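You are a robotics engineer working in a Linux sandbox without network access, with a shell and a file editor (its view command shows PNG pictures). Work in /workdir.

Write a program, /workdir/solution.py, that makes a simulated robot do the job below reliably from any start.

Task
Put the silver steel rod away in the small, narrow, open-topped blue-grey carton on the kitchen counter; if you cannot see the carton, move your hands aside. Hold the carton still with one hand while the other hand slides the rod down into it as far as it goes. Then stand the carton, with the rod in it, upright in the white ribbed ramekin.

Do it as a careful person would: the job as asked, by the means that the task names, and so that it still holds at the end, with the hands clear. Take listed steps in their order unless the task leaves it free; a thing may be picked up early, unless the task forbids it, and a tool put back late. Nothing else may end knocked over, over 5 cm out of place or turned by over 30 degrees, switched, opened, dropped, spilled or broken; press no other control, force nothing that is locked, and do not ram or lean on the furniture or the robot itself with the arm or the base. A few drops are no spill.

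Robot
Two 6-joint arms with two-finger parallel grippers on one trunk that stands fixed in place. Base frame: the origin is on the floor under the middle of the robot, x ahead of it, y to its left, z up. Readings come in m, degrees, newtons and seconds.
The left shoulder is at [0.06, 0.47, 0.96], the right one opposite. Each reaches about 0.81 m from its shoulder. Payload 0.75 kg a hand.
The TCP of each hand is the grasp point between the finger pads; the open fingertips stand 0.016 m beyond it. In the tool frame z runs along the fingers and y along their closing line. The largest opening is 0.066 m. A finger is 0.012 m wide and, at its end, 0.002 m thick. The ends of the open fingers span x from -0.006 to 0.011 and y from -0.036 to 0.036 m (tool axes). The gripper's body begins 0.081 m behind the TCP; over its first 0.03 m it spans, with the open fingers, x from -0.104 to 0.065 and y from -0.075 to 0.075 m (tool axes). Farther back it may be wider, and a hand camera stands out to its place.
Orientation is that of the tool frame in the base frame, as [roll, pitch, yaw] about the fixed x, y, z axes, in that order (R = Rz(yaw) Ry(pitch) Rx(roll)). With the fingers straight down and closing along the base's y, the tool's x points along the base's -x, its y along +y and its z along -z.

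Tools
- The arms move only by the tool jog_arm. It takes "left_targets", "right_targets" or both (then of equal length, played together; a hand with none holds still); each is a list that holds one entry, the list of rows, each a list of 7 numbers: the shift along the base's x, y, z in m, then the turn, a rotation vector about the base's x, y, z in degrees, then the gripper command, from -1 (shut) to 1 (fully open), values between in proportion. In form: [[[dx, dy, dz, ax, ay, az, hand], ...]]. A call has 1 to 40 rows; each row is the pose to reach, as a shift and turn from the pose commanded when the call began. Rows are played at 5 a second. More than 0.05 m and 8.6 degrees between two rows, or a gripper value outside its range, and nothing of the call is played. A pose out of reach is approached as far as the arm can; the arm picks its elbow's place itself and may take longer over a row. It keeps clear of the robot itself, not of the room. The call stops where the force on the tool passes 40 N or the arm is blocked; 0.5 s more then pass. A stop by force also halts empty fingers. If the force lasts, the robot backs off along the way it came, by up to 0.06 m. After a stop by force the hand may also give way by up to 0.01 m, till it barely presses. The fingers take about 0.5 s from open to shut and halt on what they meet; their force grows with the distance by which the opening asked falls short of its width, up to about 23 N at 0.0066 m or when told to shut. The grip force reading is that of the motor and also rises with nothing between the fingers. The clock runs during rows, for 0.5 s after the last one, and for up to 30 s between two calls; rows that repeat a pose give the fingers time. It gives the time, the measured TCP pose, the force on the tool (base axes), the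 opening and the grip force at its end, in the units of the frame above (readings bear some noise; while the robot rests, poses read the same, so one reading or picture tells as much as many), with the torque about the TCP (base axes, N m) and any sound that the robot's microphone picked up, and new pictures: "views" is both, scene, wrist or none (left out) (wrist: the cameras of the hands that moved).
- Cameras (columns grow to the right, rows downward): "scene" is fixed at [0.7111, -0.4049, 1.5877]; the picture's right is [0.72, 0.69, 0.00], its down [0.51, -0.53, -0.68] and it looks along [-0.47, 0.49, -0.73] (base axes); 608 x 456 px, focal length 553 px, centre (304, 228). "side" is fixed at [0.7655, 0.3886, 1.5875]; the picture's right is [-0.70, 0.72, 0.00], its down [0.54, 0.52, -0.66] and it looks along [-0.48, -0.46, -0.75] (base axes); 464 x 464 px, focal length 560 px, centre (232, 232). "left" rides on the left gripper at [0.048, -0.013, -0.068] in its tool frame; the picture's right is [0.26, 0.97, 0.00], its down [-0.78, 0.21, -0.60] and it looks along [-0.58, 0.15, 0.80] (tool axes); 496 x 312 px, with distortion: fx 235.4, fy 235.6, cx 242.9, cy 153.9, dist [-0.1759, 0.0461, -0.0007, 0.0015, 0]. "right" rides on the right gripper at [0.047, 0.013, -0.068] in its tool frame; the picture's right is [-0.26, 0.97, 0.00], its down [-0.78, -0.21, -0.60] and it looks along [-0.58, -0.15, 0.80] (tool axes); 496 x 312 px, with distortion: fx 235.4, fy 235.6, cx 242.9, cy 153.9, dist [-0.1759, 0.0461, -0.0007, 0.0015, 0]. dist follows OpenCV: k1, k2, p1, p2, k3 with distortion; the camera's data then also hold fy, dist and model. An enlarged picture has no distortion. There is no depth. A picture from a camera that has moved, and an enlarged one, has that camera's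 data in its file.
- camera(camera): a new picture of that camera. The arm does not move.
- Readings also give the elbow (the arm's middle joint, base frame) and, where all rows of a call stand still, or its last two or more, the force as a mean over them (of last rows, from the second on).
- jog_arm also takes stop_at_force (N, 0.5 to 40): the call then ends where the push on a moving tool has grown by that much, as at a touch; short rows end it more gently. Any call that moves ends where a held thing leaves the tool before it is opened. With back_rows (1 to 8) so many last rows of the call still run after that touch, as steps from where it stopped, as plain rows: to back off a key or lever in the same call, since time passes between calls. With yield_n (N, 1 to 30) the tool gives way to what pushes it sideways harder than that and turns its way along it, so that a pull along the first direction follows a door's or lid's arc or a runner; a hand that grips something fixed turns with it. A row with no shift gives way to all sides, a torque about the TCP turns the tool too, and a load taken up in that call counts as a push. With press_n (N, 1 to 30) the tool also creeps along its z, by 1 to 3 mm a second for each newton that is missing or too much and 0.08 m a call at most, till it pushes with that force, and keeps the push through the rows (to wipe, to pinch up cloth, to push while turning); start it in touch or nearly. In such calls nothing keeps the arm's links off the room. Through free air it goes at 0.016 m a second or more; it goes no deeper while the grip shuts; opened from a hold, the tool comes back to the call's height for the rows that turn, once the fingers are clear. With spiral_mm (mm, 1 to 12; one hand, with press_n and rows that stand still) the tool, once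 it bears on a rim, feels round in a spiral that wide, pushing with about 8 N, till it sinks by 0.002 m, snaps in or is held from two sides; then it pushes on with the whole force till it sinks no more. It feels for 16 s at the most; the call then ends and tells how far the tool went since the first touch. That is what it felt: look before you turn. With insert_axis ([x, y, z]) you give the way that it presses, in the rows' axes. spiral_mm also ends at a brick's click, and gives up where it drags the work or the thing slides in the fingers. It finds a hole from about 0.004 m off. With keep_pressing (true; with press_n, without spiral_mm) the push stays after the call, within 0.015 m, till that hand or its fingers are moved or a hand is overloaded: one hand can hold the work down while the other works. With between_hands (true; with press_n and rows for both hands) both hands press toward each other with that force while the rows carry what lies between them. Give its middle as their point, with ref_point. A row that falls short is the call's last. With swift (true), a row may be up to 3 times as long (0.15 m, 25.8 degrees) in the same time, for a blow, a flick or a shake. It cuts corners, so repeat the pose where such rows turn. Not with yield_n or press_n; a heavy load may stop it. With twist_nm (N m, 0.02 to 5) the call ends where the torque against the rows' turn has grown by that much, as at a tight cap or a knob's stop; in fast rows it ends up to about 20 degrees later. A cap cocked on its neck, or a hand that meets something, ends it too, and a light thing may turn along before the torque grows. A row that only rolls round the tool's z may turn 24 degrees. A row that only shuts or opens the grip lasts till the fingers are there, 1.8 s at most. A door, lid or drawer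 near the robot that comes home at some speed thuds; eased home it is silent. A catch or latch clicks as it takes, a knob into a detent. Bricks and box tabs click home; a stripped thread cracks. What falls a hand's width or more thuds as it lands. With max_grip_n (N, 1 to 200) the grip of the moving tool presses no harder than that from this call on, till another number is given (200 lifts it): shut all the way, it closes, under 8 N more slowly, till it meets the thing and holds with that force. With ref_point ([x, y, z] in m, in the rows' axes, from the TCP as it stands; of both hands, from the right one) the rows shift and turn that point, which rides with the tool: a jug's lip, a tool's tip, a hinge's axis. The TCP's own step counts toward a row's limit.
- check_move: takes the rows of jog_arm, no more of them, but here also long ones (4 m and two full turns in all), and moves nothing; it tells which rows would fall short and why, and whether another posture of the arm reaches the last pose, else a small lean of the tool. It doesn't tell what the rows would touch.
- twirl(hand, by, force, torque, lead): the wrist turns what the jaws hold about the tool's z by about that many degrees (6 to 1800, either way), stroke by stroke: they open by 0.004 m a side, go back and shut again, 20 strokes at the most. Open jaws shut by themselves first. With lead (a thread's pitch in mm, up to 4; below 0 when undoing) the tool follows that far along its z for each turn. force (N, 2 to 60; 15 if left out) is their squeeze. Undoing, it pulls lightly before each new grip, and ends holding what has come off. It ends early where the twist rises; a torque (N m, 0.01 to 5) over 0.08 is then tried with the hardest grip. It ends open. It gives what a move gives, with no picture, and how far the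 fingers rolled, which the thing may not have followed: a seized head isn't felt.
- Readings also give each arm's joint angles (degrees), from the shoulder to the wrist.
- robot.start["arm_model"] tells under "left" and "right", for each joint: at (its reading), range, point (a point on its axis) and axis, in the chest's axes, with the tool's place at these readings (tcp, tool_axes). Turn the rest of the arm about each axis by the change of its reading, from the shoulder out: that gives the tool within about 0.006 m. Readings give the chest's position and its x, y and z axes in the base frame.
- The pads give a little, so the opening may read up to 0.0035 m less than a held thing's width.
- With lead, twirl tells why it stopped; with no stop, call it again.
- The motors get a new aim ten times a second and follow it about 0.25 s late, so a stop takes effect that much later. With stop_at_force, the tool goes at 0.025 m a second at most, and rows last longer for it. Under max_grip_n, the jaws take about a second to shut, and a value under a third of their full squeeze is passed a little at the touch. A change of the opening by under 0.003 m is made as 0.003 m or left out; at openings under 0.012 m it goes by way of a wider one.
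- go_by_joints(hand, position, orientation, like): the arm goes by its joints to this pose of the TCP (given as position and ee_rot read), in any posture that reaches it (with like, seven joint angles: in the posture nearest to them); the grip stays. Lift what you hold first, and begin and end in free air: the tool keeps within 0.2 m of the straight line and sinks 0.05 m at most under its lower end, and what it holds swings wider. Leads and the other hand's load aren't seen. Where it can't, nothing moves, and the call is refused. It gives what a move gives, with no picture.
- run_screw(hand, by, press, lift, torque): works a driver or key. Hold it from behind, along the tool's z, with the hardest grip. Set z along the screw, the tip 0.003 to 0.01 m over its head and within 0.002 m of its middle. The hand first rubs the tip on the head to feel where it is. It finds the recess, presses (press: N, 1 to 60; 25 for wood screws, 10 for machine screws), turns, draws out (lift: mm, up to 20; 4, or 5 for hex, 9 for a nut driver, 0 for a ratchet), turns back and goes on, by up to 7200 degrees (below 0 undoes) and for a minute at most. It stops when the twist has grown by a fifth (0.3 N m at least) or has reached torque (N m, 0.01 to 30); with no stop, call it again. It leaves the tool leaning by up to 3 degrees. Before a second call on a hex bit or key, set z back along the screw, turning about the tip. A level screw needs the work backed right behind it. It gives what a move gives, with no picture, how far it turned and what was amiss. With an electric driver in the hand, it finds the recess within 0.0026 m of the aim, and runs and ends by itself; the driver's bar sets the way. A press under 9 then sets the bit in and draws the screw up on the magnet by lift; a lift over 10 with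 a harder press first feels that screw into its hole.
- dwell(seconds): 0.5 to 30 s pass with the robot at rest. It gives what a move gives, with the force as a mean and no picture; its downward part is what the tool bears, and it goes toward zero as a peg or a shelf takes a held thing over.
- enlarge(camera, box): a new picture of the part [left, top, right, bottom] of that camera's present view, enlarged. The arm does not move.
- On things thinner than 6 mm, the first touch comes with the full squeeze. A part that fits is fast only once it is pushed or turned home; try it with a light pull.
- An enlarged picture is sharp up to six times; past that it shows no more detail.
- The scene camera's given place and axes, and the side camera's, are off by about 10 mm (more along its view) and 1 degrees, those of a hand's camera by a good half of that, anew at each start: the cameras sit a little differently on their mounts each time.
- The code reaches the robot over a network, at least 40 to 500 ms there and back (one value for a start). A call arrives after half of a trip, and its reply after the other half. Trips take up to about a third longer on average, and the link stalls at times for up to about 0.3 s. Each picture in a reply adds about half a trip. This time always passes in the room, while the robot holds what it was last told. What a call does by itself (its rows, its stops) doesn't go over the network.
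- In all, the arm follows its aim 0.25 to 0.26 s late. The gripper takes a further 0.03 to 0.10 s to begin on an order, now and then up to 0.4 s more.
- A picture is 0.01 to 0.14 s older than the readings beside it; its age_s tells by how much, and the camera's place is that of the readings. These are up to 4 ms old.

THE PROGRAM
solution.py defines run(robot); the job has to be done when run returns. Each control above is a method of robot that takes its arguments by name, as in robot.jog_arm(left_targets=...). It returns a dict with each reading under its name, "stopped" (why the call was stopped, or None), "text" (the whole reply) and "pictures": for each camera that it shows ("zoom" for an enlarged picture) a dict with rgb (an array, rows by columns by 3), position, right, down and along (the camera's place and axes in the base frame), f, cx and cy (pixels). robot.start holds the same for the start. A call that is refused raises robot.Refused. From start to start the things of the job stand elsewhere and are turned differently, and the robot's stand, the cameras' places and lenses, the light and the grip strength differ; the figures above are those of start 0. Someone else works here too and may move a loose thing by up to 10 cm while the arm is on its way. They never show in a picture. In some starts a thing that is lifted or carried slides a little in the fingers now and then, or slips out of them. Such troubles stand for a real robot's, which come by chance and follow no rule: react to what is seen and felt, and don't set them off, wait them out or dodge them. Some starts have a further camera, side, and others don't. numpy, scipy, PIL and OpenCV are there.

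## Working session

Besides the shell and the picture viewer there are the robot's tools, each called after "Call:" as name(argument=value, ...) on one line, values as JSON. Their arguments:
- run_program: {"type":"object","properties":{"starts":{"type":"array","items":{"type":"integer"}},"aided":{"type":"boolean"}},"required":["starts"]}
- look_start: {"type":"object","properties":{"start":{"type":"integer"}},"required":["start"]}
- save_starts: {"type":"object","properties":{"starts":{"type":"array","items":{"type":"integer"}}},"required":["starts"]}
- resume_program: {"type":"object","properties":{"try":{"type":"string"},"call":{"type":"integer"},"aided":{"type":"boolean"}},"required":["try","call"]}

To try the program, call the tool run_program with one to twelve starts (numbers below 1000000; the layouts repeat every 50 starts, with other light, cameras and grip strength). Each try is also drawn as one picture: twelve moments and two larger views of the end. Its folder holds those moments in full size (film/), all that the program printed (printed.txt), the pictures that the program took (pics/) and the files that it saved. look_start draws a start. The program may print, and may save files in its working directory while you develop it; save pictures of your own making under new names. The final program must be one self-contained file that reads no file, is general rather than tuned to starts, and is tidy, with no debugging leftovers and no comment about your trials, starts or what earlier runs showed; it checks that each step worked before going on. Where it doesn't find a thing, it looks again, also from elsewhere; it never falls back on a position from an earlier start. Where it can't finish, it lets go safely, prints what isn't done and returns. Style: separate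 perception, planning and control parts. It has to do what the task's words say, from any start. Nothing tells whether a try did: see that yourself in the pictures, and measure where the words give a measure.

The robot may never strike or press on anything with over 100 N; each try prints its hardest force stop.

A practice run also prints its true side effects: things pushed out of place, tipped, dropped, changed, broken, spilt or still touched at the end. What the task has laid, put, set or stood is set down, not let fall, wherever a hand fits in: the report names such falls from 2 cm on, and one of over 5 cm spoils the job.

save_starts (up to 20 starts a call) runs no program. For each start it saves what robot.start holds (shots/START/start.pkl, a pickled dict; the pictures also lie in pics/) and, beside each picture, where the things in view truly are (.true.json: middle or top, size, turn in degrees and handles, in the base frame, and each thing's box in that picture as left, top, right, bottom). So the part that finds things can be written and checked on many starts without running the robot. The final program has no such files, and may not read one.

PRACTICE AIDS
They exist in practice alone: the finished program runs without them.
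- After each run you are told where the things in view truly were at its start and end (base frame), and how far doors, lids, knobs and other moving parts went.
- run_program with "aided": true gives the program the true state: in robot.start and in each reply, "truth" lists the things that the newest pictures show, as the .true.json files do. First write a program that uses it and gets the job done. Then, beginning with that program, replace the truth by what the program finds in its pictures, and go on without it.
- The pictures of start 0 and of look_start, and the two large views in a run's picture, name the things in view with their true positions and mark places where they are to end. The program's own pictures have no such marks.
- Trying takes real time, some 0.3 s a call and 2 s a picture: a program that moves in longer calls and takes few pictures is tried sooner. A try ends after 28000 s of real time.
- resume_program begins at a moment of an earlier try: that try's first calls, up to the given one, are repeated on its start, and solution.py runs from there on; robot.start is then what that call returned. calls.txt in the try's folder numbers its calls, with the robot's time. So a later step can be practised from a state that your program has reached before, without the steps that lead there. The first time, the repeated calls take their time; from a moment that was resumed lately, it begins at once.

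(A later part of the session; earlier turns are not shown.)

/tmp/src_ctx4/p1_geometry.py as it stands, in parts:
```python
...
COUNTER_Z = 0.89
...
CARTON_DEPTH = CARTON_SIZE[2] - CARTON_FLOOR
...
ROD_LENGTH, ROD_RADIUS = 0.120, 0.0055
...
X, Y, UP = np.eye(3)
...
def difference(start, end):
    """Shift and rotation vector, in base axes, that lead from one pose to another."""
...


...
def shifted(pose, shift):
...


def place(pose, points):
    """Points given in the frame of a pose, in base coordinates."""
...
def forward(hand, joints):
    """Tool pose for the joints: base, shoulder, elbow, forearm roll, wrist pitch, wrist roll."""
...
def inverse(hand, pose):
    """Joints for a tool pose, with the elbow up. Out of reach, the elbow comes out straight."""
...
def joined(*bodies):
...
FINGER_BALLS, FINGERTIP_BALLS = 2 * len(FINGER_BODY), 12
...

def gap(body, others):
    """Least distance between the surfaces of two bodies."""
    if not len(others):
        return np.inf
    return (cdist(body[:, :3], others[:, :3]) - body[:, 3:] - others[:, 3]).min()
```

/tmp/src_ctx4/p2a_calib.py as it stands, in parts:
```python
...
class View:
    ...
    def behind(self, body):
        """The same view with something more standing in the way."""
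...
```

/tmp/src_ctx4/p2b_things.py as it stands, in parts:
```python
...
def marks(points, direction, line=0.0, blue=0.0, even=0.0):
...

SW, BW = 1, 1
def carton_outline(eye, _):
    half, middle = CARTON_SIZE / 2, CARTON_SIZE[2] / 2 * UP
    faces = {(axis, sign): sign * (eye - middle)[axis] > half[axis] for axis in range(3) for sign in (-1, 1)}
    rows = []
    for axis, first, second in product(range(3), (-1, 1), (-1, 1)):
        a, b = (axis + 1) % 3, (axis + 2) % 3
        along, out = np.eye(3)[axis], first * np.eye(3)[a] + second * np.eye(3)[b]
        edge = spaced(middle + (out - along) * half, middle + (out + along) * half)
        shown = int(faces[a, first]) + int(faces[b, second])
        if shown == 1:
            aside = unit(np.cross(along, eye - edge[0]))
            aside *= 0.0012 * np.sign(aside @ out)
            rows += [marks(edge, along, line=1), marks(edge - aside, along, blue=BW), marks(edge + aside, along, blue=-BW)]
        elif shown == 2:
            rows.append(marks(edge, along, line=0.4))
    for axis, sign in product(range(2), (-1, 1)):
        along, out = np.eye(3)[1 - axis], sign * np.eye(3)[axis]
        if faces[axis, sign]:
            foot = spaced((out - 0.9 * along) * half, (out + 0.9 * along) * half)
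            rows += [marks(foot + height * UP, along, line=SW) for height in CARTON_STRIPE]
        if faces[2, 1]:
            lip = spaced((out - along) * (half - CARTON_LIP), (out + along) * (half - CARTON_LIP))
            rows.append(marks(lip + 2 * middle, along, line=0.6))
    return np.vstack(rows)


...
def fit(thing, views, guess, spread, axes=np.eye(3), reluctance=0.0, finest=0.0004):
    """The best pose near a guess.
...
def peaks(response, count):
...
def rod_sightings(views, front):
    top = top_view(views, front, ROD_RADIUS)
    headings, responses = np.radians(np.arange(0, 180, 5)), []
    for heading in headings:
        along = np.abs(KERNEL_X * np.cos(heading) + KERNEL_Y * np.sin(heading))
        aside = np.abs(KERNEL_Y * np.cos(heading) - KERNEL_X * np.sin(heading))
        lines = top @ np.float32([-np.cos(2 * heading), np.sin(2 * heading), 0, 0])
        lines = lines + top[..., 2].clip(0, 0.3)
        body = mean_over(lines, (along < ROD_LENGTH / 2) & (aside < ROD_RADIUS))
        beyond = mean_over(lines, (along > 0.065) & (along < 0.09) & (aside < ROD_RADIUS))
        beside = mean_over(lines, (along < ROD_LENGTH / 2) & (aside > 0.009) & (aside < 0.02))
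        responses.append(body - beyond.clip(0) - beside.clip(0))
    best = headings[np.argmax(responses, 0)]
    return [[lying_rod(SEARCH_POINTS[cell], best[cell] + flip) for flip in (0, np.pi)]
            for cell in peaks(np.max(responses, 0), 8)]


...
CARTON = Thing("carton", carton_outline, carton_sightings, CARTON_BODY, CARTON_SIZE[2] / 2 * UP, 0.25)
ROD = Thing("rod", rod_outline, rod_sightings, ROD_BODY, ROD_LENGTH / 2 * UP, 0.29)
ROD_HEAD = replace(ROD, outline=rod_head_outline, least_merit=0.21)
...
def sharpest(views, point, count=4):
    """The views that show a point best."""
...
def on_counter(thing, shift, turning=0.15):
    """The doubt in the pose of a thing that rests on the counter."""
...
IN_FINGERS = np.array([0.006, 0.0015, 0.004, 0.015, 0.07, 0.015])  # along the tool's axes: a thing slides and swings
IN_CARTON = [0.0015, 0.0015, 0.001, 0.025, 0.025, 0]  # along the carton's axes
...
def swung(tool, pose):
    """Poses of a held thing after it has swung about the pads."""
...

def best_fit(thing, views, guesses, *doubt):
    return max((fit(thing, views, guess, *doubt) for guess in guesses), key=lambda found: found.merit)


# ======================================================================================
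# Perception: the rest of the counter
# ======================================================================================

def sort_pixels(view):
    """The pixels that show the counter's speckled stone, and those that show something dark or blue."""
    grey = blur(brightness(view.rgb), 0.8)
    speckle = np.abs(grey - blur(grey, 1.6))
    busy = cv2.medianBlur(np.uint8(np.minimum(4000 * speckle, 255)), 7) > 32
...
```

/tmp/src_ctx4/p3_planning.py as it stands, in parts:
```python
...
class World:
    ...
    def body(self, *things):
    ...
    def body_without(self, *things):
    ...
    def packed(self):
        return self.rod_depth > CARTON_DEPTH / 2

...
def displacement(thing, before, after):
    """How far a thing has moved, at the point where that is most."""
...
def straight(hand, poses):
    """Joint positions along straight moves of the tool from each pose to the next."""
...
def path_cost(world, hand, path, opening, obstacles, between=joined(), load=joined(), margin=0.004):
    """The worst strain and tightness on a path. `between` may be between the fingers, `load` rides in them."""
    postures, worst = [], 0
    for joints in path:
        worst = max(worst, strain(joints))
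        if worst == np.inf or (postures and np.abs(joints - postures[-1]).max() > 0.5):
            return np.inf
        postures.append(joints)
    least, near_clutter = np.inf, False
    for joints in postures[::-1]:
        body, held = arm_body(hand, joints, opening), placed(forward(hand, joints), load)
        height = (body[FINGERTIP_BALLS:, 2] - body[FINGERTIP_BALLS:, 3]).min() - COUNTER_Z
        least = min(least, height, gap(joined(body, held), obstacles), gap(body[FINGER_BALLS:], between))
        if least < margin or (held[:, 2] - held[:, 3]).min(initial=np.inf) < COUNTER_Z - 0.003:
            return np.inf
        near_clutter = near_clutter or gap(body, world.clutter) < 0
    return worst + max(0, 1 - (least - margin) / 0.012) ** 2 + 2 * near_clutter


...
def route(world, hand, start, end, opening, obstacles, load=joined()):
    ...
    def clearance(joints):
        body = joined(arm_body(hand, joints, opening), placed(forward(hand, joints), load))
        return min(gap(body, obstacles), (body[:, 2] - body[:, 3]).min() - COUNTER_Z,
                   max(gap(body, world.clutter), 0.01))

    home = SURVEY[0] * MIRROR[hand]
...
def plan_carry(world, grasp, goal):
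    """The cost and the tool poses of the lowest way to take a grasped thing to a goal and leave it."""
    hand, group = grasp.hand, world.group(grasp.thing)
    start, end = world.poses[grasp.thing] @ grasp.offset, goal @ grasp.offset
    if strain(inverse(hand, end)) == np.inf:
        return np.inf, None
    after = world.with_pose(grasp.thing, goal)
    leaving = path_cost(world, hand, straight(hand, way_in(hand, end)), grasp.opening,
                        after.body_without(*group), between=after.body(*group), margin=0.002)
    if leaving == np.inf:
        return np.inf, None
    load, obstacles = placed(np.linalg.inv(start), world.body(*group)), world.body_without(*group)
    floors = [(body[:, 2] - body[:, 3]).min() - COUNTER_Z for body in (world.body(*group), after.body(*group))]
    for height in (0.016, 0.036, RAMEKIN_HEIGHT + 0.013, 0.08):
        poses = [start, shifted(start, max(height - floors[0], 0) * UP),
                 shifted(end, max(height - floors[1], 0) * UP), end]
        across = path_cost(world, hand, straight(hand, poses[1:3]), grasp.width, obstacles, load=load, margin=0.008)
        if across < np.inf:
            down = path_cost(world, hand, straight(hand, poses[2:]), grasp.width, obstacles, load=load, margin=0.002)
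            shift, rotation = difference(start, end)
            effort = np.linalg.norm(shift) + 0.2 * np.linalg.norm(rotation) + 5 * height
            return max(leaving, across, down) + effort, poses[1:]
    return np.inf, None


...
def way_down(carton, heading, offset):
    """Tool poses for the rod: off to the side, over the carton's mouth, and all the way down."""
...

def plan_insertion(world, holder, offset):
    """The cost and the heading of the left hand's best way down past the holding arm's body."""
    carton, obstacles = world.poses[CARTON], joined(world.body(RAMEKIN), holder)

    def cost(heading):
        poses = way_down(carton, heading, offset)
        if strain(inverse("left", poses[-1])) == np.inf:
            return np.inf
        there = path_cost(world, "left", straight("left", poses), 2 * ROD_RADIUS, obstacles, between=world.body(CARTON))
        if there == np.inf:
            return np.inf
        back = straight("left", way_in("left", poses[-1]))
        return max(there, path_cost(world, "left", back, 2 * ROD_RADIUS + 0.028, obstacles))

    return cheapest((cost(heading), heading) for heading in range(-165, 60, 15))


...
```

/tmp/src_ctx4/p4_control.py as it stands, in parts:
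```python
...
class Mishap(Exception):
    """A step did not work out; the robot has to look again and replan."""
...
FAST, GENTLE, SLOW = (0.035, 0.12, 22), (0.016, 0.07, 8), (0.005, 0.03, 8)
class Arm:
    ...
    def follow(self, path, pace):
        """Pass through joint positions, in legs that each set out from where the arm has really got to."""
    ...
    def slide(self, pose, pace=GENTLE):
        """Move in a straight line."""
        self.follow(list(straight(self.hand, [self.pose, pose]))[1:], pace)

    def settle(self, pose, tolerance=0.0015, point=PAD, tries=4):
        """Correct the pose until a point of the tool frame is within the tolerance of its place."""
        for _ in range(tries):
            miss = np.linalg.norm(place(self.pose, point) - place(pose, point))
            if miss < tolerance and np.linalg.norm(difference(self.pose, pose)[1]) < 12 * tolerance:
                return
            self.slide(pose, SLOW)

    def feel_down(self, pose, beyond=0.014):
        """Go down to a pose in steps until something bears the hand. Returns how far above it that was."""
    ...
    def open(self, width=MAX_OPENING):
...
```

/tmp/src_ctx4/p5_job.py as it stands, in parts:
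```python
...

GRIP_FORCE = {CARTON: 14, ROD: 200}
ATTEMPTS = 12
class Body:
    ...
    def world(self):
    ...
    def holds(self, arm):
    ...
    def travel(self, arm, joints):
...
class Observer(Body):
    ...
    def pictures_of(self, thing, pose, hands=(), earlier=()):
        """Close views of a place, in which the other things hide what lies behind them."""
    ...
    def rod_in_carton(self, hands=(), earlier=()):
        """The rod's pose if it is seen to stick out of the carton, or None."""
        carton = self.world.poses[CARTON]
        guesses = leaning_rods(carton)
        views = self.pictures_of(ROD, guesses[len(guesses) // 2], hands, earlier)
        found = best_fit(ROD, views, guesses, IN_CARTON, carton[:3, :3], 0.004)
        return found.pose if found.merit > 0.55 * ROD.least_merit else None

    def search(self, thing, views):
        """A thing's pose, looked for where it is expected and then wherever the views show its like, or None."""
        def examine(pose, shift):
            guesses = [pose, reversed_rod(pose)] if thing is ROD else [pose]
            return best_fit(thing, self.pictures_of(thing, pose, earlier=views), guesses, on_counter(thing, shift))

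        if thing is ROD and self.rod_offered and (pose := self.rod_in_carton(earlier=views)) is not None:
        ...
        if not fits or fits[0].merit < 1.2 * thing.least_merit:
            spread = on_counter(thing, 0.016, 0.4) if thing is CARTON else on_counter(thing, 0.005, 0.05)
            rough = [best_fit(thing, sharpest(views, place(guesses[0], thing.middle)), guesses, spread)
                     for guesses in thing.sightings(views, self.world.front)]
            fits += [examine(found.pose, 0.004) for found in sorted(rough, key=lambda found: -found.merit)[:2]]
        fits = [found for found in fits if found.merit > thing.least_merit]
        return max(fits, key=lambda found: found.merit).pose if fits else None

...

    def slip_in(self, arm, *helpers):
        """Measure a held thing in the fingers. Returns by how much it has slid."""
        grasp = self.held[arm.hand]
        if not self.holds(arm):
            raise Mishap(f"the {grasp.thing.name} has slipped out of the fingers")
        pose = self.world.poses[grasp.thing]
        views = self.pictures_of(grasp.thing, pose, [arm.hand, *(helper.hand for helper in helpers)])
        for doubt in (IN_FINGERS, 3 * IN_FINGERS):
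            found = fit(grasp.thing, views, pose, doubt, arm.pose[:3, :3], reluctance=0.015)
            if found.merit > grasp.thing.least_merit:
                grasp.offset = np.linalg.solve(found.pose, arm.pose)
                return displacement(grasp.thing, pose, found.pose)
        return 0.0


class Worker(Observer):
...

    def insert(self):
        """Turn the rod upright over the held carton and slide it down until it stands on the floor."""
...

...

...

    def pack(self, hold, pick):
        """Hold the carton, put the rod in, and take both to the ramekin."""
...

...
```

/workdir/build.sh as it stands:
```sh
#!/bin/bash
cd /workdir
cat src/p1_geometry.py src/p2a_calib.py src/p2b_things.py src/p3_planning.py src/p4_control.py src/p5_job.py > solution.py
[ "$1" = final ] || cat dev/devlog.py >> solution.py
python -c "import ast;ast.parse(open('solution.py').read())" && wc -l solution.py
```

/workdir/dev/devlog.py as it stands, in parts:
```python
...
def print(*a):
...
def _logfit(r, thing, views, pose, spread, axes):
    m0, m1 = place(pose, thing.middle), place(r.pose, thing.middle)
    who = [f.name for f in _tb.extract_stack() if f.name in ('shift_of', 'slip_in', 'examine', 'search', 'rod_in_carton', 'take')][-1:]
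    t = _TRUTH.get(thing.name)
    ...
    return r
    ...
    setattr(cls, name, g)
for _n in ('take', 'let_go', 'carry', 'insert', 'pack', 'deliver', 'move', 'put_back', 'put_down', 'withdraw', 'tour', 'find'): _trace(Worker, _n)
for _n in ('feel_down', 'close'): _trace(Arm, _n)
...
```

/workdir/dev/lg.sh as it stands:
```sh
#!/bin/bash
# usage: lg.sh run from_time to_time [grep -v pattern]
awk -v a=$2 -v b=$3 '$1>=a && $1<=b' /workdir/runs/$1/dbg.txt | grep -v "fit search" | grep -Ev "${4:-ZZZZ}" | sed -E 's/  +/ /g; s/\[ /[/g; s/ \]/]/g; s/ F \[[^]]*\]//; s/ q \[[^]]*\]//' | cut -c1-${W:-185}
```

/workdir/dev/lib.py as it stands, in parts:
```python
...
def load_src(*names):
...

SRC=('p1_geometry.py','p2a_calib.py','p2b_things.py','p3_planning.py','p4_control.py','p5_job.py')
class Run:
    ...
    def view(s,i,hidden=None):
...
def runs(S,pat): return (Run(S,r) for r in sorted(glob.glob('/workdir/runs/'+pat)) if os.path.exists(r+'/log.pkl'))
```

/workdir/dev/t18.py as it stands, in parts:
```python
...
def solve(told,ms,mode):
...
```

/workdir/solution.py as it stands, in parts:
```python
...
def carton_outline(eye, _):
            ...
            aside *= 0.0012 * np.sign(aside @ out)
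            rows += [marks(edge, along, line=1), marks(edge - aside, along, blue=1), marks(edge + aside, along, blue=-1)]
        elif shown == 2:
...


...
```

View /workdir/start0/pics/000_scene.png

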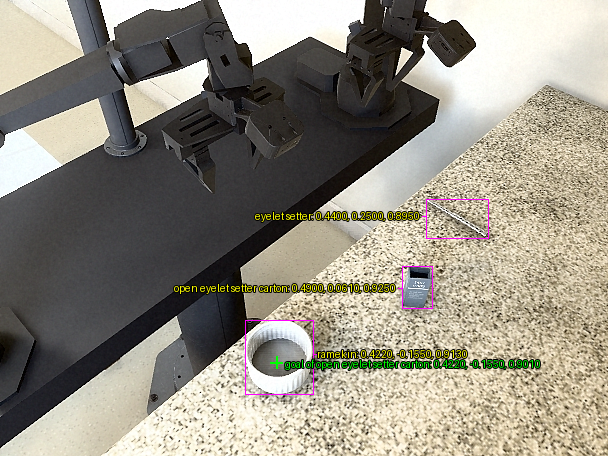

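```bash
cd /workdir && python - <<'EOF'
import re
def sub(path, old, new, count=1):
    s = open(path).read()
    assert s.count(old) >= 1, (path, old)
    assert count != 1 or s.count(old) == 1, (path, old, s.count(old))
    open(path, 'w').write(s.replace(old, new))

p = 'src/p2b_things.py'
sub(p, "SW, BW = 1, 1\n", "")
sub(p, "marks(edge - aside, along, blue=BW), marks(edge + aside, along, blue=-BW)", "marks(edge - aside, along, blue=1), marks(edge + aside, along, blue=-1)")
sub(p, "line=SW)", "line=1)")
sub(p, "for cell in peaks(np.max(responses, 0), 8)]", "for cell in peaks(np.max(responses, 0), 4)]")

p = 'src/p3_planning.py'
sub(p, "return self.rod_depth > CARTON_DEPTH / 2", "return self.rod_depth > 0.02")
sub(p, """        height = (body[FINGERTIP_BALLS:, 2] - body[FINGERTIP_BALLS:, 3]).min() - COUNTER_Z
        least = min(least, height, gap(joined(body, held), obstacles), gap(body[FINGER_BALLS:], between))
        if least < margin or (held[:, 2] - held[:, 3]).min(initial=np.inf) < COUNTER_Z - 0.003:
""", """        least = min(least, height_of(body[FINGERTIP_BALLS:]), gap(joined(body, held), obstacles),
                    gap(body[FINGER_BALLS:], between))
        if least < margin or height_of(body) < -0.001 or height_of(held) < -0.003:
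""")
sub(p, """        return min(gap(body, obstacles), (body[:, 2] - body[:, 3]).min() - COUNTER_Z,
                   max(gap(body, world.clutter), 0.01))
""", """        return min(gap(body, obstacles), height_of(body), max(gap(body, world.clutter), 0.01))
""")
sub(p, "floors = [(body[:, 2] - body[:, 3]).min() - COUNTER_Z for body in (world.body(*group), after.body(*group))]",
       "floors = [height_of(world.body(*group)), height_of(after.body(*group))]")
sub(p, '''def plan_insertion(world, holder, offset):
    """The cost and the heading of the left hand's best way down past the holding arm's body."""
''', '''def plan_insertion(world, holder, offset, joints=None):
    """The cost and the heading of the left hand's best way down past the holding arm, near `joints` if given."""
''')
sub(p, """        return max(there, path_cost(world, "left", back, 2 * ROD_RADIUS + 0.028, obstacles))
""", """        swing = 0 if joints is None else 0.3 * np.abs(inverse("left", poses[1]) - joints).max()
        return swing + max(there, path_cost(world, "left", back, 2 * ROD_RADIUS + 0.028, obstacles))
""")

p = 'src/p1_geometry.py'
sub(p, '''def gap(body, others):''', '''def height_of(body):
    """How far a body's lowest point is above the counter."""
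    return (body[:, 2] - body[:, 3]).min(initial=np.inf) - COUNTER_Z


def gap(body, others):''')

p = 'src/p4_control.py'
sub(p, """        self.follow(list(straight(self.hand, [self.pose, pose]))[1:], pace)
""", """        path = np.array(list(straight(self.hand, [self.pose, pose])))
        if np.abs(np.diff(path, axis=0)).max() > 0.8:
            raise Mishap(f"the {self.hand} wrist would have to swing round")
        self.follow(path[1:], pace)
""")
sub(p, """        for _ in range(tries):
            miss = np.linalg.norm(place(self.pose, point) - place(pose, point))
            if miss < tolerance and np.linalg.norm(difference(self.pose, pose)[1]) < 12 * tolerance:
                return
""", """        for attempt in range(tries):
            miss = np.linalg.norm(place(self.pose, point) - place(pose, point))
            if miss < tolerance and np.linalg.norm(difference(self.pose, pose)[1]) < 12 * tolerance:
                return
            if miss > 0.006 and attempt > 1:
                raise Mishap(f"something is in the way of the {self.hand} hand")
""")
EOF
cat dev/t37.py; cat dev/t33.py
```

```text
import sys; sys.path.insert(0,'dev')
from lib import *
S=load_src(*SRC)
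for pat in sys.argv[1:]:
 for R in runs(S,pat):
    out=[]; done=set()
    for d in R.L['views']:
        T={t['name']:t for t in d['truth'] or []}
        if d['name']!='scene' or d['focal'][0]>700 or not all(k in T for k in ('eyelet setter','ramekin','open eyelet setter carton')): continue
        r=T['eyelet setter']; c=T['open eyelet setter carton']
        key=tuple(np.round(r['centre'][:2]+c['centre'][:2],2))
        if r['centre'][2]>.897 or key in done or d['index']<13: continue
        done.add(key); v=R.view(d['index'])
        body=S.joined(S.placed(S.standing([*T['ramekin']['centre'][:2],.89],0),S.RAMEKIN_BODY),S.placed(S.standing([*c['centre'][:2],.89],c['yaw']),S.CARTON_BODY) if c['tilt']<45 else np.array([[*c['centre'],.035]]))
        front=R.L['worlds'][0][0]
        G=S.rod_sightings([v.behind(body+[0,0,0,.005])],front)
        e=[np.linalg.norm(S.place(g[0],S.ROD.middle)-r['centre']) for g in G]; k=int(np.argmin(e))
        M=[S.best_fit(S.ROD,[v.behind(body)],g,S.on_counter(S.ROD,.005,.05)).merit for g in G]
        out.append('r%d e%.0f m%.2f/%.2f'%(k,1000*e[k],M[k],max(M[:k]+M[k+1:])))
    print(R.name[4:],' | '.join(out),flush=True)
import sys; sys.path.insert(0,'dev')
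from t23 import *
d=lambda w,g:'%s p%.0f w%.0f c%.1f'%(g.hand[0],np.degrees(np.arcsin(-g.offset[2,2])),g.width*1000,g.cost)
def elbow(h,poses): return np.degrees(min(q[2] for q in S.straight(h,poses)))
def chain(w,tag):
    out=[]; t=time.time()
    for k in range(7):
        if not w.undone(): out.append('DONE'); break
        r=S.plan_next(w)
        if r is None: out.append('STUCK'); break
        if r[0]=='pack':
            hold,pick=r[1]; c=S.plan_packing(w)[0]
            w=S.replace(w,poses=w.poses|{S.ROD:S.rod_in_carton(w.poses[S.CARTON],0)})
            c2,p=S.plan_delivery(w,hold,S.ramekin_goals(w)); txt='pack %s %.1f'%(d(w,hold),c)
            if c2<S.REGRASP: txt+=' carry %.1f e%.0f'%(c2,elbow('right',[w.poses[S.CARTON]@hold.offset,*p[1]])); w=w.with_pose(S.CARTON,p[0])
        else:
            g=r[1][0]; goals=r[1][1] if r[0]=='move' else S.ramekin_goals(w)
            c,p=S.plan_delivery(w,g,goals); txt='%s %s %s %.1f e%.0f'%(r[0],g.thing.name[0],d(w,g),c,elbow(g.hand,[w.poses[g.thing]@g.offset,*p[1]])); w=w.with_pose(g.thing,p[0])
        out.append(txt)
    print(tag,' | '.join(out),'t%.0f'%(time.time()-t),flush=True)
if __name__=='__main__':
    for s in range(int(sys.argv[1]),int(sys.argv[2])): chain(world(s),s)
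```

```bash
cd /workdir && cat > dev/sub.py <<'EOF'
def sub(path, old, new):
    path = '/workdir/src/' + path if '/' not in path else path
    s = open(path).read()
    assert s.count(old) == 1, (path, old, s.count(old))
    open(path, 'w').write(s.replace(old, new))
EOF
python - <<'EOF'
import sys; sys.path.insert(0,'dev')
from sub import sub
p='p5_job.py'
sub(p,'''        views = self.pictures_of(ROD, guesses[len(guesses) // 2], hands, earlier)
        found = best_fit(ROD, views, guesses, IN_CARTON, carton[:3, :3], 0.004)
        return found.pose if found.merit > 0.55 * ROD.least_merit else None
''','''        views = self.pictures_of(ROD, guesses[0], hands, earlier)
        found = best_fit(ROD_HEAD, views, guesses, IN_CARTON, carton[:3, :3], 0.004)
        return found.pose if found.merit > ROD_HEAD.least_merit else None
''')
sub(p,'''            spread = on_counter(thing, 0.016, 0.4) if thing is CARTON else on_counter(thing, 0.005, 0.05)
            rough = [best_fit(thing, sharpest(views, place(guesses[0], thing.middle)), guesses, spread)
                     for guesses in thing.sightings(views, self.world.front)]
            fits += [examine(found.pose, 0.004) for found in sorted(rough, key=lambda found: -found.merit)[:2]]
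''','''            spread = on_counter(thing, 0.016, 0.4) if thing is CARTON else on_counter(thing, 0.005, 0.05)
            rest = [view.behind(self.world.body_without(thing) + [0, 0, 0, 0.005]) for view in views]
            for guesses in thing.sightings(rest, self.world.front):
                rough = best_fit(thing, sharpest(rest, place(guesses[0], thing.middle)), guesses, spread)
                fits.append(examine(rough.pose, 0.004))
''')
sub(p,'''        """Measure a held thing in the fingers. Returns by how much it has slid."""
        grasp = self.held[arm.hand]
        if not self.holds(arm):
            raise Mishap(f"the {grasp.thing.name} has slipped out of the fingers")
        pose = self.world.poses[grasp.thing]
        views = self.pictures_of(grasp.thing, pose, [arm.hand, *(helper.hand for helper in helpers)])
        for doubt in (IN_FINGERS, 3 * IN_FINGERS):
            found = fit(grasp.thing, views, pose, doubt, arm.pose[:3, :3], reluctance=0.015)
            if found.merit > grasp.thing.least_merit:
                grasp.offset = np.linalg.solve(found.pose, arm.pose)
                return displacement(grasp.thing, pose, found.pose)
        return 0.0
''','''        """Measure a held thing in the fingers. Returns by how much it has slid, as far as can be seen."""
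        grasp = self.held[arm.hand]
        thing = grasp.thing
        if not self.holds(arm):
            raise Mishap(f"the {thing.name} has slipped out of the fingers")
        pose = self.world.poses[thing]
        views = self.pictures_of(thing, pose, [arm.hand, *(helper.hand for helper in helpers)])
        found = fit_in_fingers(thing, views, arm.pose, pose)
        if found.merit > thing.least_merit:
            grasp.offset = np.linalg.solve(found.pose, arm.pose)
            return displacement(thing, pose, found.pose)
        if thing is ROD and found.seen > 0.5 and found.quality < thing.least_merit and not self.world.packed:
            raise Mishap("the rod cannot be made out in the fingers")
        return 0.0
''')
sub('p2b_things.py','''def best_fit(thing, views, guesses, *doubt):
    return max((fit(thing, views, guess, *doubt) for guess in guesses), key=lambda found: found.merit)
''','''def best_fit(thing, views, guesses, *doubt):
    return max((fit(thing, views, guess, *doubt) for guess in guesses), key=lambda found: found.merit)


def fit_in_fingers(thing, views, tool, pose):
    """A held thing near its known pose or, if that is not convincing, after a larger slide or swing."""
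    near = fit(thing, views, pose, IN_FINGERS, tool[:3, :3], 0.015)
    if near.merit > 1.4 * thing.least_merit:
        return near
    far = best_fit(thing, views, swung(tool, pose), 2 * IN_FINGERS, tool[:3, :3], 0.015)
    return far if far.merit > 1.25 * near.merit else near
''')
EOF
cat > dev/t41.py <<'EOF'
# in-finger fits: the new staged fit against what was logged
import sys; sys.path.insert(0,'dev')
from lib import *
S=load_src(*SRC)
for pat in sys.argv[1:]:
 for R in runs(S,pat):
    seen=set(); n=0
    for f in R.fits:
        if f['who'][0]!='slip_in' or tuple(f['views']) in seen: continue
        seen.add(tuple(f['views'])); n+=1
        V=R.views(f); th=R.things[f['thing']]
        hv=[v for v in V if v.name in S.HANDS][0]; q,w=hv.arms[hv.name]
        tool=S.forward(hv.name,q+R.L['errors'][{'left':6,'right':18}[hv.name]:][:6])
        near=S.fit(th,V,f['guess'],S.IN_FINGERS,tool[:3,:3],.015)
        if near.merit>1.4*th.least_merit and len(sys.argv)<99 and np.random.rand()>.15: continue
        t=time.time(); far=S.best_fit(th,V,S.swung(tool,f['guess']),2*S.IN_FINGERS,tool[:3,:3],.015)
        e=lambda r:(1000*(S.place(r.pose,th.middle)-f['truth']['centre'])).round()
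        print(R.name[4:],th.name,f['views'],'seen %.1f near %.2f d%.0f far %.2f d%.0f'%(near.seen,near.merit,1000*S.displacement(th,f['guess'],near.pose),far.merit,1000*S.displacement(th,f['guess'],far.pose)),e(near),e(far),'t%.1f'%(time.time()-t),'<<<' if far.merit>1.25*near.merit else '',flush=True)
    print(R.name,n)
EOF
python dev/t41.py '015_*' '014_*'
```

```text
start10 rod [46, 47] seen 0.5 near 0.30 d3 far 0.33 d20 [ 2.  1. -3.] [ -2.   1. -10.] t1.0 
start10 rod [50, 51, 52] seen 1.6 near 0.33 d3 far 0.34 d4 [ 1. -2. -0.] [ 1. -1. -1.] t2.5 
start10 rod [53, 54, 55] seen 1.5 near 0.34 d2 far 0.35 d2 [ 0. -1. -1.] [ 1. -0. -1.] t2.3 
start10 carton [64, 65] seen 1.5 near 0.44 d5 far 0.45 d5 [ 1. -0.  0.] [ 1. -1. -1.] t1.4 
015_start10 8
start12 carton [30, 31] seen 1.3 near 0.37 d1 far 0.38 d1 [-6.  2. -1.] [-6.  2. -1.] t1.2 
start12 rod [66, 67] seen 0.4 near 0.32 d2 far 0.33 d10 [-7.  0. -0.] [-7. -1.  4.] t0.7 
015_start12 10
start13 carton [28, 29] seen 1.0 near 0.23 d5 far 0.23 d5 [-4.  2.  2.] [-4.  0.  3.] t1.1 
start13 rod [46, 47] seen 0.4 near 0.28 d1 far 0.28 d1 [-5.  1. -1.] [-6.  1. -1.] t1.0 
start13 rod [53, 54, 55] seen 1.4 near 0.39 d1 far 0.39 d2 [-4.  1. -1.] [-4.  1. -1.] t2.3 
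015_start13 8
start14 carton [28, 29] seen 1.0 near 0.34 d1 far 0.31 d5 [-1.  3. -1.] [-2.  2.  1.] t1.0 
start14 rod [46, 47] seen 1.0 near 0.30 d1 far 0.29 d3 [-3.  4. -1.] [-4.  4. -2.] t1.5 
start14 rod [50, 51, 52] seen 1.7 near 0.40 d7 far 0.42 d9 [-1.  4. -0.] [-2.  3. -1.] t2.4 
start14 rod [53, 54, 55] seen 1.5 near 0.38 d1 far 0.38 d1 [-1.  4. -0.] [-1.  4. -0.] t2.2 
015_start14 11
start15 rod [48, 49] seen 1.5 near 0.36 d1 far 0.37 d2 [-1.  4.  1.] [-1.  4.  1.] t2.0 
start15 rod [52, 53, 54] seen 2.3 near 0.41 d8 far 0.41 d10 [-2.  6.  0.] [-2.  5. -0.] t2.8 
start15 rod [55, 56, 57] seen 1.6 near 0.21 d4 far 0.36 d34 [ 6. -7. -6.] [-0.  1. -2.] t2.2 <<<
start15 rod [210, 211] seen 1.1 near 0.31 d1 far 0.32 d5 [-1.  4. -0.] [-0.  4.  2.] t1.8 
start15 rod [212, 213] seen 1.4 near 0.28 d1 far 0.28 d1 [-2.  4. -1.] [-2.  4. -1.] t1.9 
start15 rod [252, 253] seen 1.5 near 0.30 d1 far 0.31 d1 [-2.  5. -1.] [-2.  5. -1.] t1.9 
start15 rod [256, 257, 258] seen 1.5 near 0.44 d5 far 0.44 d5 [-2.  6. -0.] [-2.  6. -0.] t2.4 
start15 rod [259, 260, 261] seen 2.1 near 0.40 d2 far 0.40 d2 [-1.  5. -1.] [-1.  5. -1.] t2.7 
015_start15 19
start16 carton [26, 27] seen 0.9 near 0.17 d4 far 0.18 d4 [-9. -1.  1.] [-9. -1.  1.] t0.9 
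start16 carton [28, 29] seen 0.8 near 0.15 d4 far 0.16 d8 [-8. -1.  0.] [-9. -2. -1.] t0.7 
start16 rod [46, 47] seen 1.1 near 0.32 d1 far 0.32 d1 [-9.  2. -2.] [-9.  2. -1.] t1.5 
start16 carton [48, 49] seen 0.8 near 0.32 d5 far 0.34 d6 [-7.  5.  3.] [-7.  5.  3.] t0.8 
015_start16 8
start17 rod [32, 33] seen 0.9 near 0.26 d1 far 0.27 d3 [-2. -3.  0.] [-2. -3. -0.] t1.3 
start17 rod [36, 37, 38] seen 2.0 near 0.49 d4 far 0.49 d4 [-2. -2.  1.] [-2. -2.  0.] t2.9 
start17 carton [56, 57] seen 1.1 near 0.43 d1 far 0.43 d1 [-2. -0. -1.] [-2. -1. -1.] t1.0 
015_start17 6
start18 rod [32, 33] seen 0.9 near 0.34 d0 far 0.37 d12 [-5.  3.  0.] [-4.  3. -6.] t1.4 
start18 rod [39, 40, 41] seen 1.0 near 0.38 d4 far 0.37 d4 [-4.  5. -3.] [-4.  5. -2.] t1.7 
start18 rod [42, 43, 44] seen 1.0 near 0.38 d1 far 0.34 d2 [-5.  5. -1.] [-5.  5. -3.] t1.5 
015_start18 7
start11 rod [48, 49] seen 0.9 near 0.39 d1 far 0.39 d4 [ 9. -3. -2.] [ 9. -3. -1.] t1.2 
start11 rod [52, 53, 54] seen 1.2 near 0.40 d3 far 0.41 d3 [ 7. -5. -2.] [ 7. -5. -2.] t1.8 
start11 rod [55, 56, 57] seen 1.2 near 0.39 d0 far 0.43 d4 [ 7. -4. -1.] [ 8. -2.  0.] t1.8 
014_start11 6
start5 rod [46, 47] seen 1.3 near 0.36 d1 far 0.36 d1 [-7.  4.  0.] [-7.  5.  0.] t1.6 
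start5 rod [53, 54, 55] seen 1.4 near 0.40 d2 far 0.40 d2 [-3.  7. -1.] [-3.  7. -1.] t2.0 
start5 carton [64, 65] seen 1.0 near 0.33 d1 far 0.34 d1 [2. 7. 0.] [2. 7. 0.] t1.1 
014_start5 8
start6 carton [26, 27] seen 0.8 near 0.24 d4 far 0.26 d9 [ 1. -2. -0.] [ 1. -2.  0.] t0.8 
start6 carton [28, 29] seen 0.9 near 0.25 d2 far 0.27 d2 [ 0. -2.  1.] [ 0. -1.  1.] t0.8 
start6 carton [30, 31] seen 0.8 near 0.19 d2 far 0.20 d3 [-0. -2.  1.] [-0. -1.  1.] t0.7 
start6 rod [48, 49] seen 1.1 near 0.36 d1 far 0.37 d1 [-0.  1.  0.] [-0.  1. -0.] t1.4 
014_start6 9
start7 rod [62, 63] seen 1.4 near 0.31 d1 far 0.31 d1 [11.  4. -1.] [11.  4. -1.] t1.8 
start7 rod [66, 67, 68] seen 2.1 near 0.40 d3 far 0.40 d4 [11.  3.  1.] [11.  3.  1.] t2.8 
014_start7 8
start8 carton [26, 27] seen 1.6 near 0.44 d1 far 0.45 d2 [-3. -3.  0.] [-3. -3.  0.] t1.4 
start8 carton [28, 29] seen 1.7 near 0.41 d2 far 0.41 d2 [-3. -2. -0.] [-3. -2. -1.] t1.4 
start8 rod [48, 49] seen 0.9 near 0.37 d1 far 0.37 d2 [-4. -2. -1.] [-7. -3. -1.] t1.3 
start8 carton [50, 51] seen 1.2 near 0.31 d1 far 0.35 d5 [-4. -1. -1.] [-3.  0.  1.] t1.1 
start8 carton [62, 63] seen 1.1 near 0.33 d2 far 0.34 d1 [-3. -0.  0.] [-3. -1. -0.] t0.9 
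014_start8 8
start9 rod [32, 33] seen 1.1 near 0.33 d1 far 0.33 d0 [ 1. -2.  0.] [ 1. -2.  0.] t1.4 
start9 carton [142, 143] seen 1.6 near 0.41 d1 far 0.41 d1 [ 1. -3.  0.] [ 1. -3.  0.] t1.4 
start9 carton [146, 147] seen 1.6 near 0.35 d1 far 0.35 d1 [-1. -3.  1.] [-1. -3.  1.] t1.4 
014_start9 15
```

```bash
cd /workdir && python - <<'EOF'
import sys; sys.path.insert(0,'dev')
from sub import sub
p='p5_job.py'
sub(p,'''    def slip_in(self, arm, *helpers):
        """Measure a held thing in the fingers. Returns by how much it has slid, as far as can be seen."""
''','''    def slip_in(self, arm, *helpers, unseen=0.0):
        """Measure a held thing in the fingers. Returns by how much it has slid, or `unseen`."""
''')
sub(p,'''        if found.merit > thing.least_merit:
            grasp.offset = np.linalg.solve(found.pose, arm.pose)
            return displacement(thing, pose, found.pose)
        if thing is ROD and found.seen > 0.5 and found.quality < thing.least_merit and not self.world.packed:
            raise Mishap("the rod cannot be made out in the fingers")
        return 0.0
''','''        if found.merit < 0.8 * thing.least_merit:
            return unseen
        grasp.offset = np.linalg.solve(found.pose, arm.pose)
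        return displacement(thing, pose, found.pose)
''')
s=open('src/p5_job.py').read()
a=s.index('    def insert(self):'); b=s.index('    def pack(self')
s=s[:a]+'''    def rod_stages(self, aside=(0, 0, 0)):
        """The left hand's way down into the carton, aimed so far from its middle."""
        left, right = self.arms["left"], self.arms["right"]
        offset, carton = self.held["left"].offset, self.world.poses[CARTON]
        heading = plan_insertion(self.world, right.body, offset, left.joints)[1]
        if heading is None:
            raise Mishap("the rod cannot be brought over the carton")
        return [shifted(pose, carton[:3, :3] @ aside) for pose in way_down(carton, heading, offset)]

    def line_up(self, aside):
        """Hold the rod upright over the carton's mouth. Returns the tool's poses there and at the bottom."""
        left, right = self.arms["left"], self.arms["right"]
        for _ in range(4):
            side, over, home = self.rod_stages(aside)
            if np.abs(inverse("left", over) - left.joints).max() > 0.8:
                self.travel(left, inverse("left", side))
            left.slide(over, SLOW)
            left.settle(over, point=place(np.linalg.inv(self.held["left"].offset), ROD_LENGTH * UP))
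            if self.slip_in(left, right, unseen=np.inf) < 0.003:
                return over, home
        raise Mishap("the rod is not seen to line up with the carton")

    def insert(self):
        """Turn the rod upright over the held carton and slide it down until it stands on the floor."""
        left, right = self.arms["left"], self.arms["right"]
        left.slide(shifted(left.pose, 0.03 * UP))
        self.slip_in(left)
        self.rod_offered = True
        self.travel(left, inverse("left", self.rod_stages()[0]))
        self.slip_in(right)
        self.slip_in(left, right)
        for aside in ([0, 0, 0], [0, 0, 0], 0.003 * Y, -0.003 * Y, 0.006 * X, -0.006 * X):
            over, home = self.line_up(aside)
            above = left.feel_down(home)
            self.slip_in(left, right)
            if above > -0.01 and self.world.rod_depth > CARTON_DEPTH - 0.007:
                return
            left.slide(over, SLOW)
            self.slip_in(left, right)
        raise Mishap("the rod does not go into the carton")

'''+s[b:]
open('src/p5_job.py','w').write(s)
EOF
sed -n 1,200p runs/015_start14/printed.txt | head -30; W=200 dev/lg.sh 015_start14 150 420 | grep -v "  #" | head -70
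```

```text
314 s: Trouble: the right arm was stopped: stopped in row 10 (right hand): the held thing left the tool; the commanded pose is now the measured one.
381 s: Trouble: the left arm was stopped: stopped in row 6 (left hand): the held thing left the tool; the commanded pose is now the measured one.
459 s: Trouble: the left arm was stopped: stopped in row 13 (left hand): the held thing left the tool; the commanded pose is now the measured one.
517 s: Trouble: the right arm was stopped: stopped in row 6 (right hand): the held thing left the tool; the commanded pose is now the measured one.
633 s: The rod is in the carton, and the carton stands in the ramekin.
 156.0 #59 left at [0.5024 0.0486 0.9687] miss [-0. 2.7 3.8] [-0.4 0.2 -0.1] w 0.0208
 156.0 fit slip_in carton [28, 29] q 0.44 seen 1.01 m 0.34 mid [0.4996 0.041 0.9456] z [0.01 0.022 1.] yaw 79 d [-1.1 -0.1 1.] [-0.2 -0.5 0.] TRUE [-1. 3. -0.] 80.0 1
 156.0 > feel_down #61 left 
 159.4 #62 left at [0.502 0.0468 0.9529] miss [-0.5 -0.3 -1.4] [-0. 0.2 0.2] w 0.0208
 161.3 #63 left at [0.5026 0.0467 0.9509] miss [0.1 -0.4 2.] [-0.1 -0.2 -0.1] w 0.0208
 163.3 #64 left at [0.5018 0.0475 0.9479] miss [-0.7 0.4 1.] [-0.2 0.3 0.1] w 0.0208
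 165.2 #65 left at [0.5039 0.0463 0.9476] miss [1.4 -0.8 3.8] [-0.3 -0.4 -0.] w 0.0208
 167.2 #66 left at [0.504 0.0466 0.9474] miss [1.5 -0.5 3.8] [-0.8 -0.1 0.2] w 0.0208
 168.1 < feel_down -0.0009165188849484772 0.0208
 168.1 > let_go #67 left
 173.2 #70 left at [0.5098 0.0866 0.9649] miss [0.9 -1.3 -0.] [0. 0.1 -0.1] w 0.0489
 175.8 #71 left at [0.4999 0.0962 1.0138] miss [0. 0.5 -1.1] [0.3 0.3 -0.2] w 0.0489
 181.3 #72 left at [0.2737 0.4523 1.1587] miss [0.1 1. 19.2] [0.9 -0.8 -1.5] w 0.0489
 181.3 > withdraw #72 
 181.3 > let_go #72 left
 181.3 > let_go #72 right
 181.3 > find #72 ramekin carton rod
 181.3 fit examine ramekin [31] q 0.43 seen 1.00 m 0.33 mid [0.4638 -0.1887 0.913] z [0. 0. 1.] yaw 0 d [-0.1 0.1 0.] [0. 0. 0.] TRUE [1. 4. -0.] 175.0 0
 181.3 fit examine carton [32] q 0.60 seen 1.00 m 0.46 mid [0.5018 0.0401 0.925] z [0. 0. 1.] yaw 80 d [0.4 1.2 0.] [0. 0. -0.3] TRUE [-1. 4. 0.] 81.0 0
 181.3 fit examine rod [33] q 0.57 seen 1.00 m 0.44 mid [0.4373 0.2547 0.8955] z [-1. -0.01 0.] yaw -179 d [0.1 -0. 0.] [0. 0. 0.] TRUE [-3. 5. 0.] -90.0 90
 181.3 rss 265 front 0.35 clutter [[0.51, -0.45], [0.51, -0.42], [0.54, -0.45], [0.54, -0.42], [0.57, -0.45], [0.6, -0.3], [0.63, -0.48], [0.75, -0.36], [0.78, -0.39], [0.78, -0.36]]
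 181.3 > pack #76 right carton p25 w22 c0.0 left rod p-0 w11 c0.0
 181.3 > take #76 right carton p25 w22 c0.0
 197.0 #79 right at [0.4842 -0.0161 1.0062] miss [-1.2 -0.9 -8.2] [0. 1. 1.1] w 0.05
 197.0 fit shift_of carton [34, 35] q 0.61 seen 1.61 m 0.52 mid [0.5019 0.04 0.925] z [0. 0. 1.] yaw 80 d [0. -0.1 0.] [0. 0. 0.1] TRUE [-1. 4. 0.] 81.0 0
 200.1 #82 right at [0.4909 -0.0092 0.9769] miss [-0.5 -0.3 2.] [0.2 -0.1 -0.2] w 0.05
 202.5 #83 right at [0.4932 -0.0063 0.9622] miss [-0.6 0.2 -2.3] [-0.4 0.1 -0.2] w 0.05
 202.5 fit shift_of carton [36, 37] q 0.58 seen 1.86 m 0.50 mid [0.5021 0.0403 0.925] z [0. 0. 1.] yaw 80 d [0.3 0.3 0.] [0. 0. 0.3] TRUE [-1. 4. -0.] 81.0 0
 205.7 #86 right at [0.498 0.023 0.9491] miss [-1.1 -0.9 -0.6] [0. 0.1 -0.2] w 0.05
 208.0 #87 right at [0.5013 0.0348 0.9455] miss [0.3 0.9 0.] [-0.1 -0.2 0.4] w 0.05
 208.0 > close #87 right 
 210.8 < close None 0.0208
 210.8 fit take carton [38, 39] q 0.57 seen 1.66 m 0.48 mid [0.5019 0.0399 0.925] z [-0.006 0.001 1.] yaw 80 d [-0.2 -0.4 0.] [0. 0. -0.6] TRUE [-1. 4. -1.] 81.0 0
 212.7 > take #91 left rod p-0 w11 c0.0
 218.1 #93 left at [0.4579 0.2603 0.9922] miss [-0.7 -0.3 -9.8] [0.8 0.8 -0.2] w 0.0389
 218.1 fit shift_of rod [40, 41] q 0.57 seen 1.28 m 0.46 mid [0.4373 0.2551 0.8955] z [-1. -0.004 0.] yaw -180 d [0.1 0.3 0.] [0. -0. -0.3] TRUE [-3. 5. 0.] -90.0 90
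 218.1 fit shift_of rod [40, 41] q 0.48 seen 1.27 m 0.39 mid [0.4369 0.2551 0.8955] z [0.999 -0.047 -0.] yaw 177 d [-0.4 0.1 0.] [0. 0. -2.9] TRUE [-3. 5. 0.] -90.0 90
 221.3 #96 left at [0.4657 0.2568 0.9614] miss [-0.8 0.3 -0.7] [-0. 0.2 -0.] w 0.0389
 223.4 #97 left at [0.4691 0.2552 0.9513] miss [-0.2 -0.1 -0.7] [0.2 0.2 0.1] w 0.0389
 223.4 fit shift_of rod [42, 43] q 0.58 seen 1.10 m 0.45 mid [0.4372 0.2552 0.8955] z [-1. 0.004 0.] yaw 180 d [-0.1 0.2 0.] [-0. 0. -0.4] TRUE [-3. 5. 0.] -90.0 90
 223.4 fit shift_of rod [42, 43] q 0.47 seen 1.12 m 0.37 mid [0.4368 0.2552 0.8955] z [0.999 -0.047 -0.] yaw 177 d [-0.4 -0. 0.] [0. -0. -2.5] TRUE [-3. 5. 0.] -90.0 90
 226.7 #100 left at [0.468 0.2549 0.919] miss [-1.2 -0.2 0.9] [-0.1 -0.1 0.3] w 0.0389
 229.1 #101 left at [0.4694 0.256 0.9069] miss [0.2 0.9 -0.1] [-0. -0.2 -0.] w 0.0389
 229.1 > close #101 left 
 230.6 < close None 0.01
 230.6 fit take rod [44, 45] q 0.41 seen 1.01 m 0.32 mid [0.4372 0.2558 0.8955] z [-1. -0.007 -0.] yaw -90 d [-0. -0.2 0.] [-0. 0. 0.6] TRUE [-3. 5. -1.] -90.0 90
 230.6 > insert #104 
 233.6 #105 left at [0.4699 0.2552 0.9362] miss [0.4 -0.7 -1.] [0. 0.1 0.1] w 0.01
 233.6 fit slip_in rod [46, 47] q 0.39 seen 1.01 m 0.30 mid [0.4375 0.2546 0.9238] z [-1. -0.01 0.014] yaw -178 d [0.1 -0.5 0.7] [0. 0.7 -0.1] TRUE [-3. 4. -1.] -90.0 90
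 259.5 #114 left at [0.516 0.0903 1.0754] miss [-0.7 -0.7 -2.4] [0.1 0.3 0.4] w 0.01
 259.5 fit slip_in carton [48, 49] q 0.56 seen 1.06 m 0.44 mid [0.5031 0.0414 0.9255] z [0. -0.004 1.] yaw 80 d [-2. -0.3 1.] [-0. 0.2 0.6] TRUE [0. 5. 1.] 81.0 1
 259.5 fit slip_in rod [50, 51, 52] q 0.47 seen 1.73 m 0.40 mid [0.5116 0.0764 1.0448] z [-0.024 -0.085 -0.996] yaw -105 d [-1.5 -0.3 1.8] [0. -5.1 0.2] TRUE [-1. 4. -0.] 171.0 175
 267.4 #121 left at [0.5068 0.0524 1.0641] miss [0. -0.2 -0.3] [0.1 0. -0.2] w 0.01
 267.4 fit slip_in rod [53, 54, 55] q 0.46 seen 1.52 m 0.38 mid [0.5028 0.0411 1.0316] z [-0.001 -0.009 -1.] yaw -105 d [0.6 -0.1 0.3] [0.1 -0.6 0.2] TRUE [-1. 4. -0.] 171.0 180
 267.4 > feel_down #124 left 
 271.4 #125 left at [0.5056 0.0533 1.0483] miss [-1.3 0.6 0.2] [0.1 0.1 -0.1] w 0.01
 274.0 #126 left at [0.5068 0.0528 1.0357] miss [-0. 0.1 3.3] [-0.3 -0.1 0.1] w 0.01
 276.6 #127 left at [0.5065 0.0529 1.0168] miss [-0.3 0.2 -2.9] [0.2 0.3 -0.1] w 0.01
 279.1 #128 left at [0.5068 0.0529 1.0007] miss [-0. 0.3 -0.1] [0. -0.2 0.1] w 0.01
 281.4 #129 left at [0.5063 0.0532 0.9929] miss [-0.6 0.5 0.6] [-0.1 -0. 0.1] w 0.01
 283.3 #130 left at [0.5067 0.0528 0.9892] miss [-0.2 0.1 0.3] [-0. -0.2 -0.1] w 0.01
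 285.2 #131 left at [0.5071 0.0525 0.9862] miss [0.3 -0.2 0.9] [-0.1 0.2 -0.1] w 0.01
 287.2 #132 left at [0.5075 0.0523 0.986] miss [0.7 -0.4 3.8] [-0.4 0.1 0.2] w 0.01
 289.1 #133 left at [0.5067 0.0526 0.9859] miss [-0.1 -0.1 3.9] [-0.7 -0.5 -0.2] w 0.01
 290.1 < feel_down -0.0004476706256757411 0.01
 290.1 > let_go #134 left
 294.9 #137 left at [0.5183 0.0958 0.9878] miss [-0.1 -0.2 -0.3] [-0.3 0.1 0.1] w 0.0381
 297.5 #138 left at [0.5115 0.1029 1.0385] miss [2.5 -0.7 0.4] [0.1 -0. 0.2] w 0.0381
 303.3 #139 left at [0.27 0.452 1.1581] miss [-3.5 0.7 18.6] [0. -0.2 -2.] w 0.0381
 303.3 fit rod_in_carton rod [56, 57] q 0.41 seen 1.00 m 0.31 mid [0.5034 0.0402 0.9549] z [-0.004 -0.012 -1.] yaw -100 d [-1.1 -2.1 0.6] [3.5 0.9 0.] TRUE [-1. 4. 1.] 171.0 180
```

```bash
cd /workdir && python - <<'EOF'
import sys; sys.path.insert(0,'dev')
from sub import sub
sub('p5_job.py','GRIP_FORCE = {CARTON: 14, ROD: 200}','GRIP_FORCE = {CARTON: 20, ROD: 200}')
sub('dev/devlog.py',"('shift_of', 'slip_in', 'examine', 'search', 'rod_in_carton', 'take')","('shift_of', 'slip_in', 'examine', 'search', 'rod_in_carton', 'take')")
sub('dev/devlog.py',"'carry', 'insert',","'carry', 'insert', 'line_up',")
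EOF
./build.sh && python dev/t33.py 0 3
```

```text
1711 solution.py
0 pack r p20 w22 c0.9 2.6 carry 1.6 e66 | DONE t2
1 move c l p25 w32 c0.2 0.3 e38 | pack r p25 w22 c0.0 0.9 carry 0.9 e52 | DONE t4
2 move c l p45 w22 c0.0 0.4 e46 | pack r p25 w22 c0.0 0.9 carry 0.9 e70 | DONE t5
```

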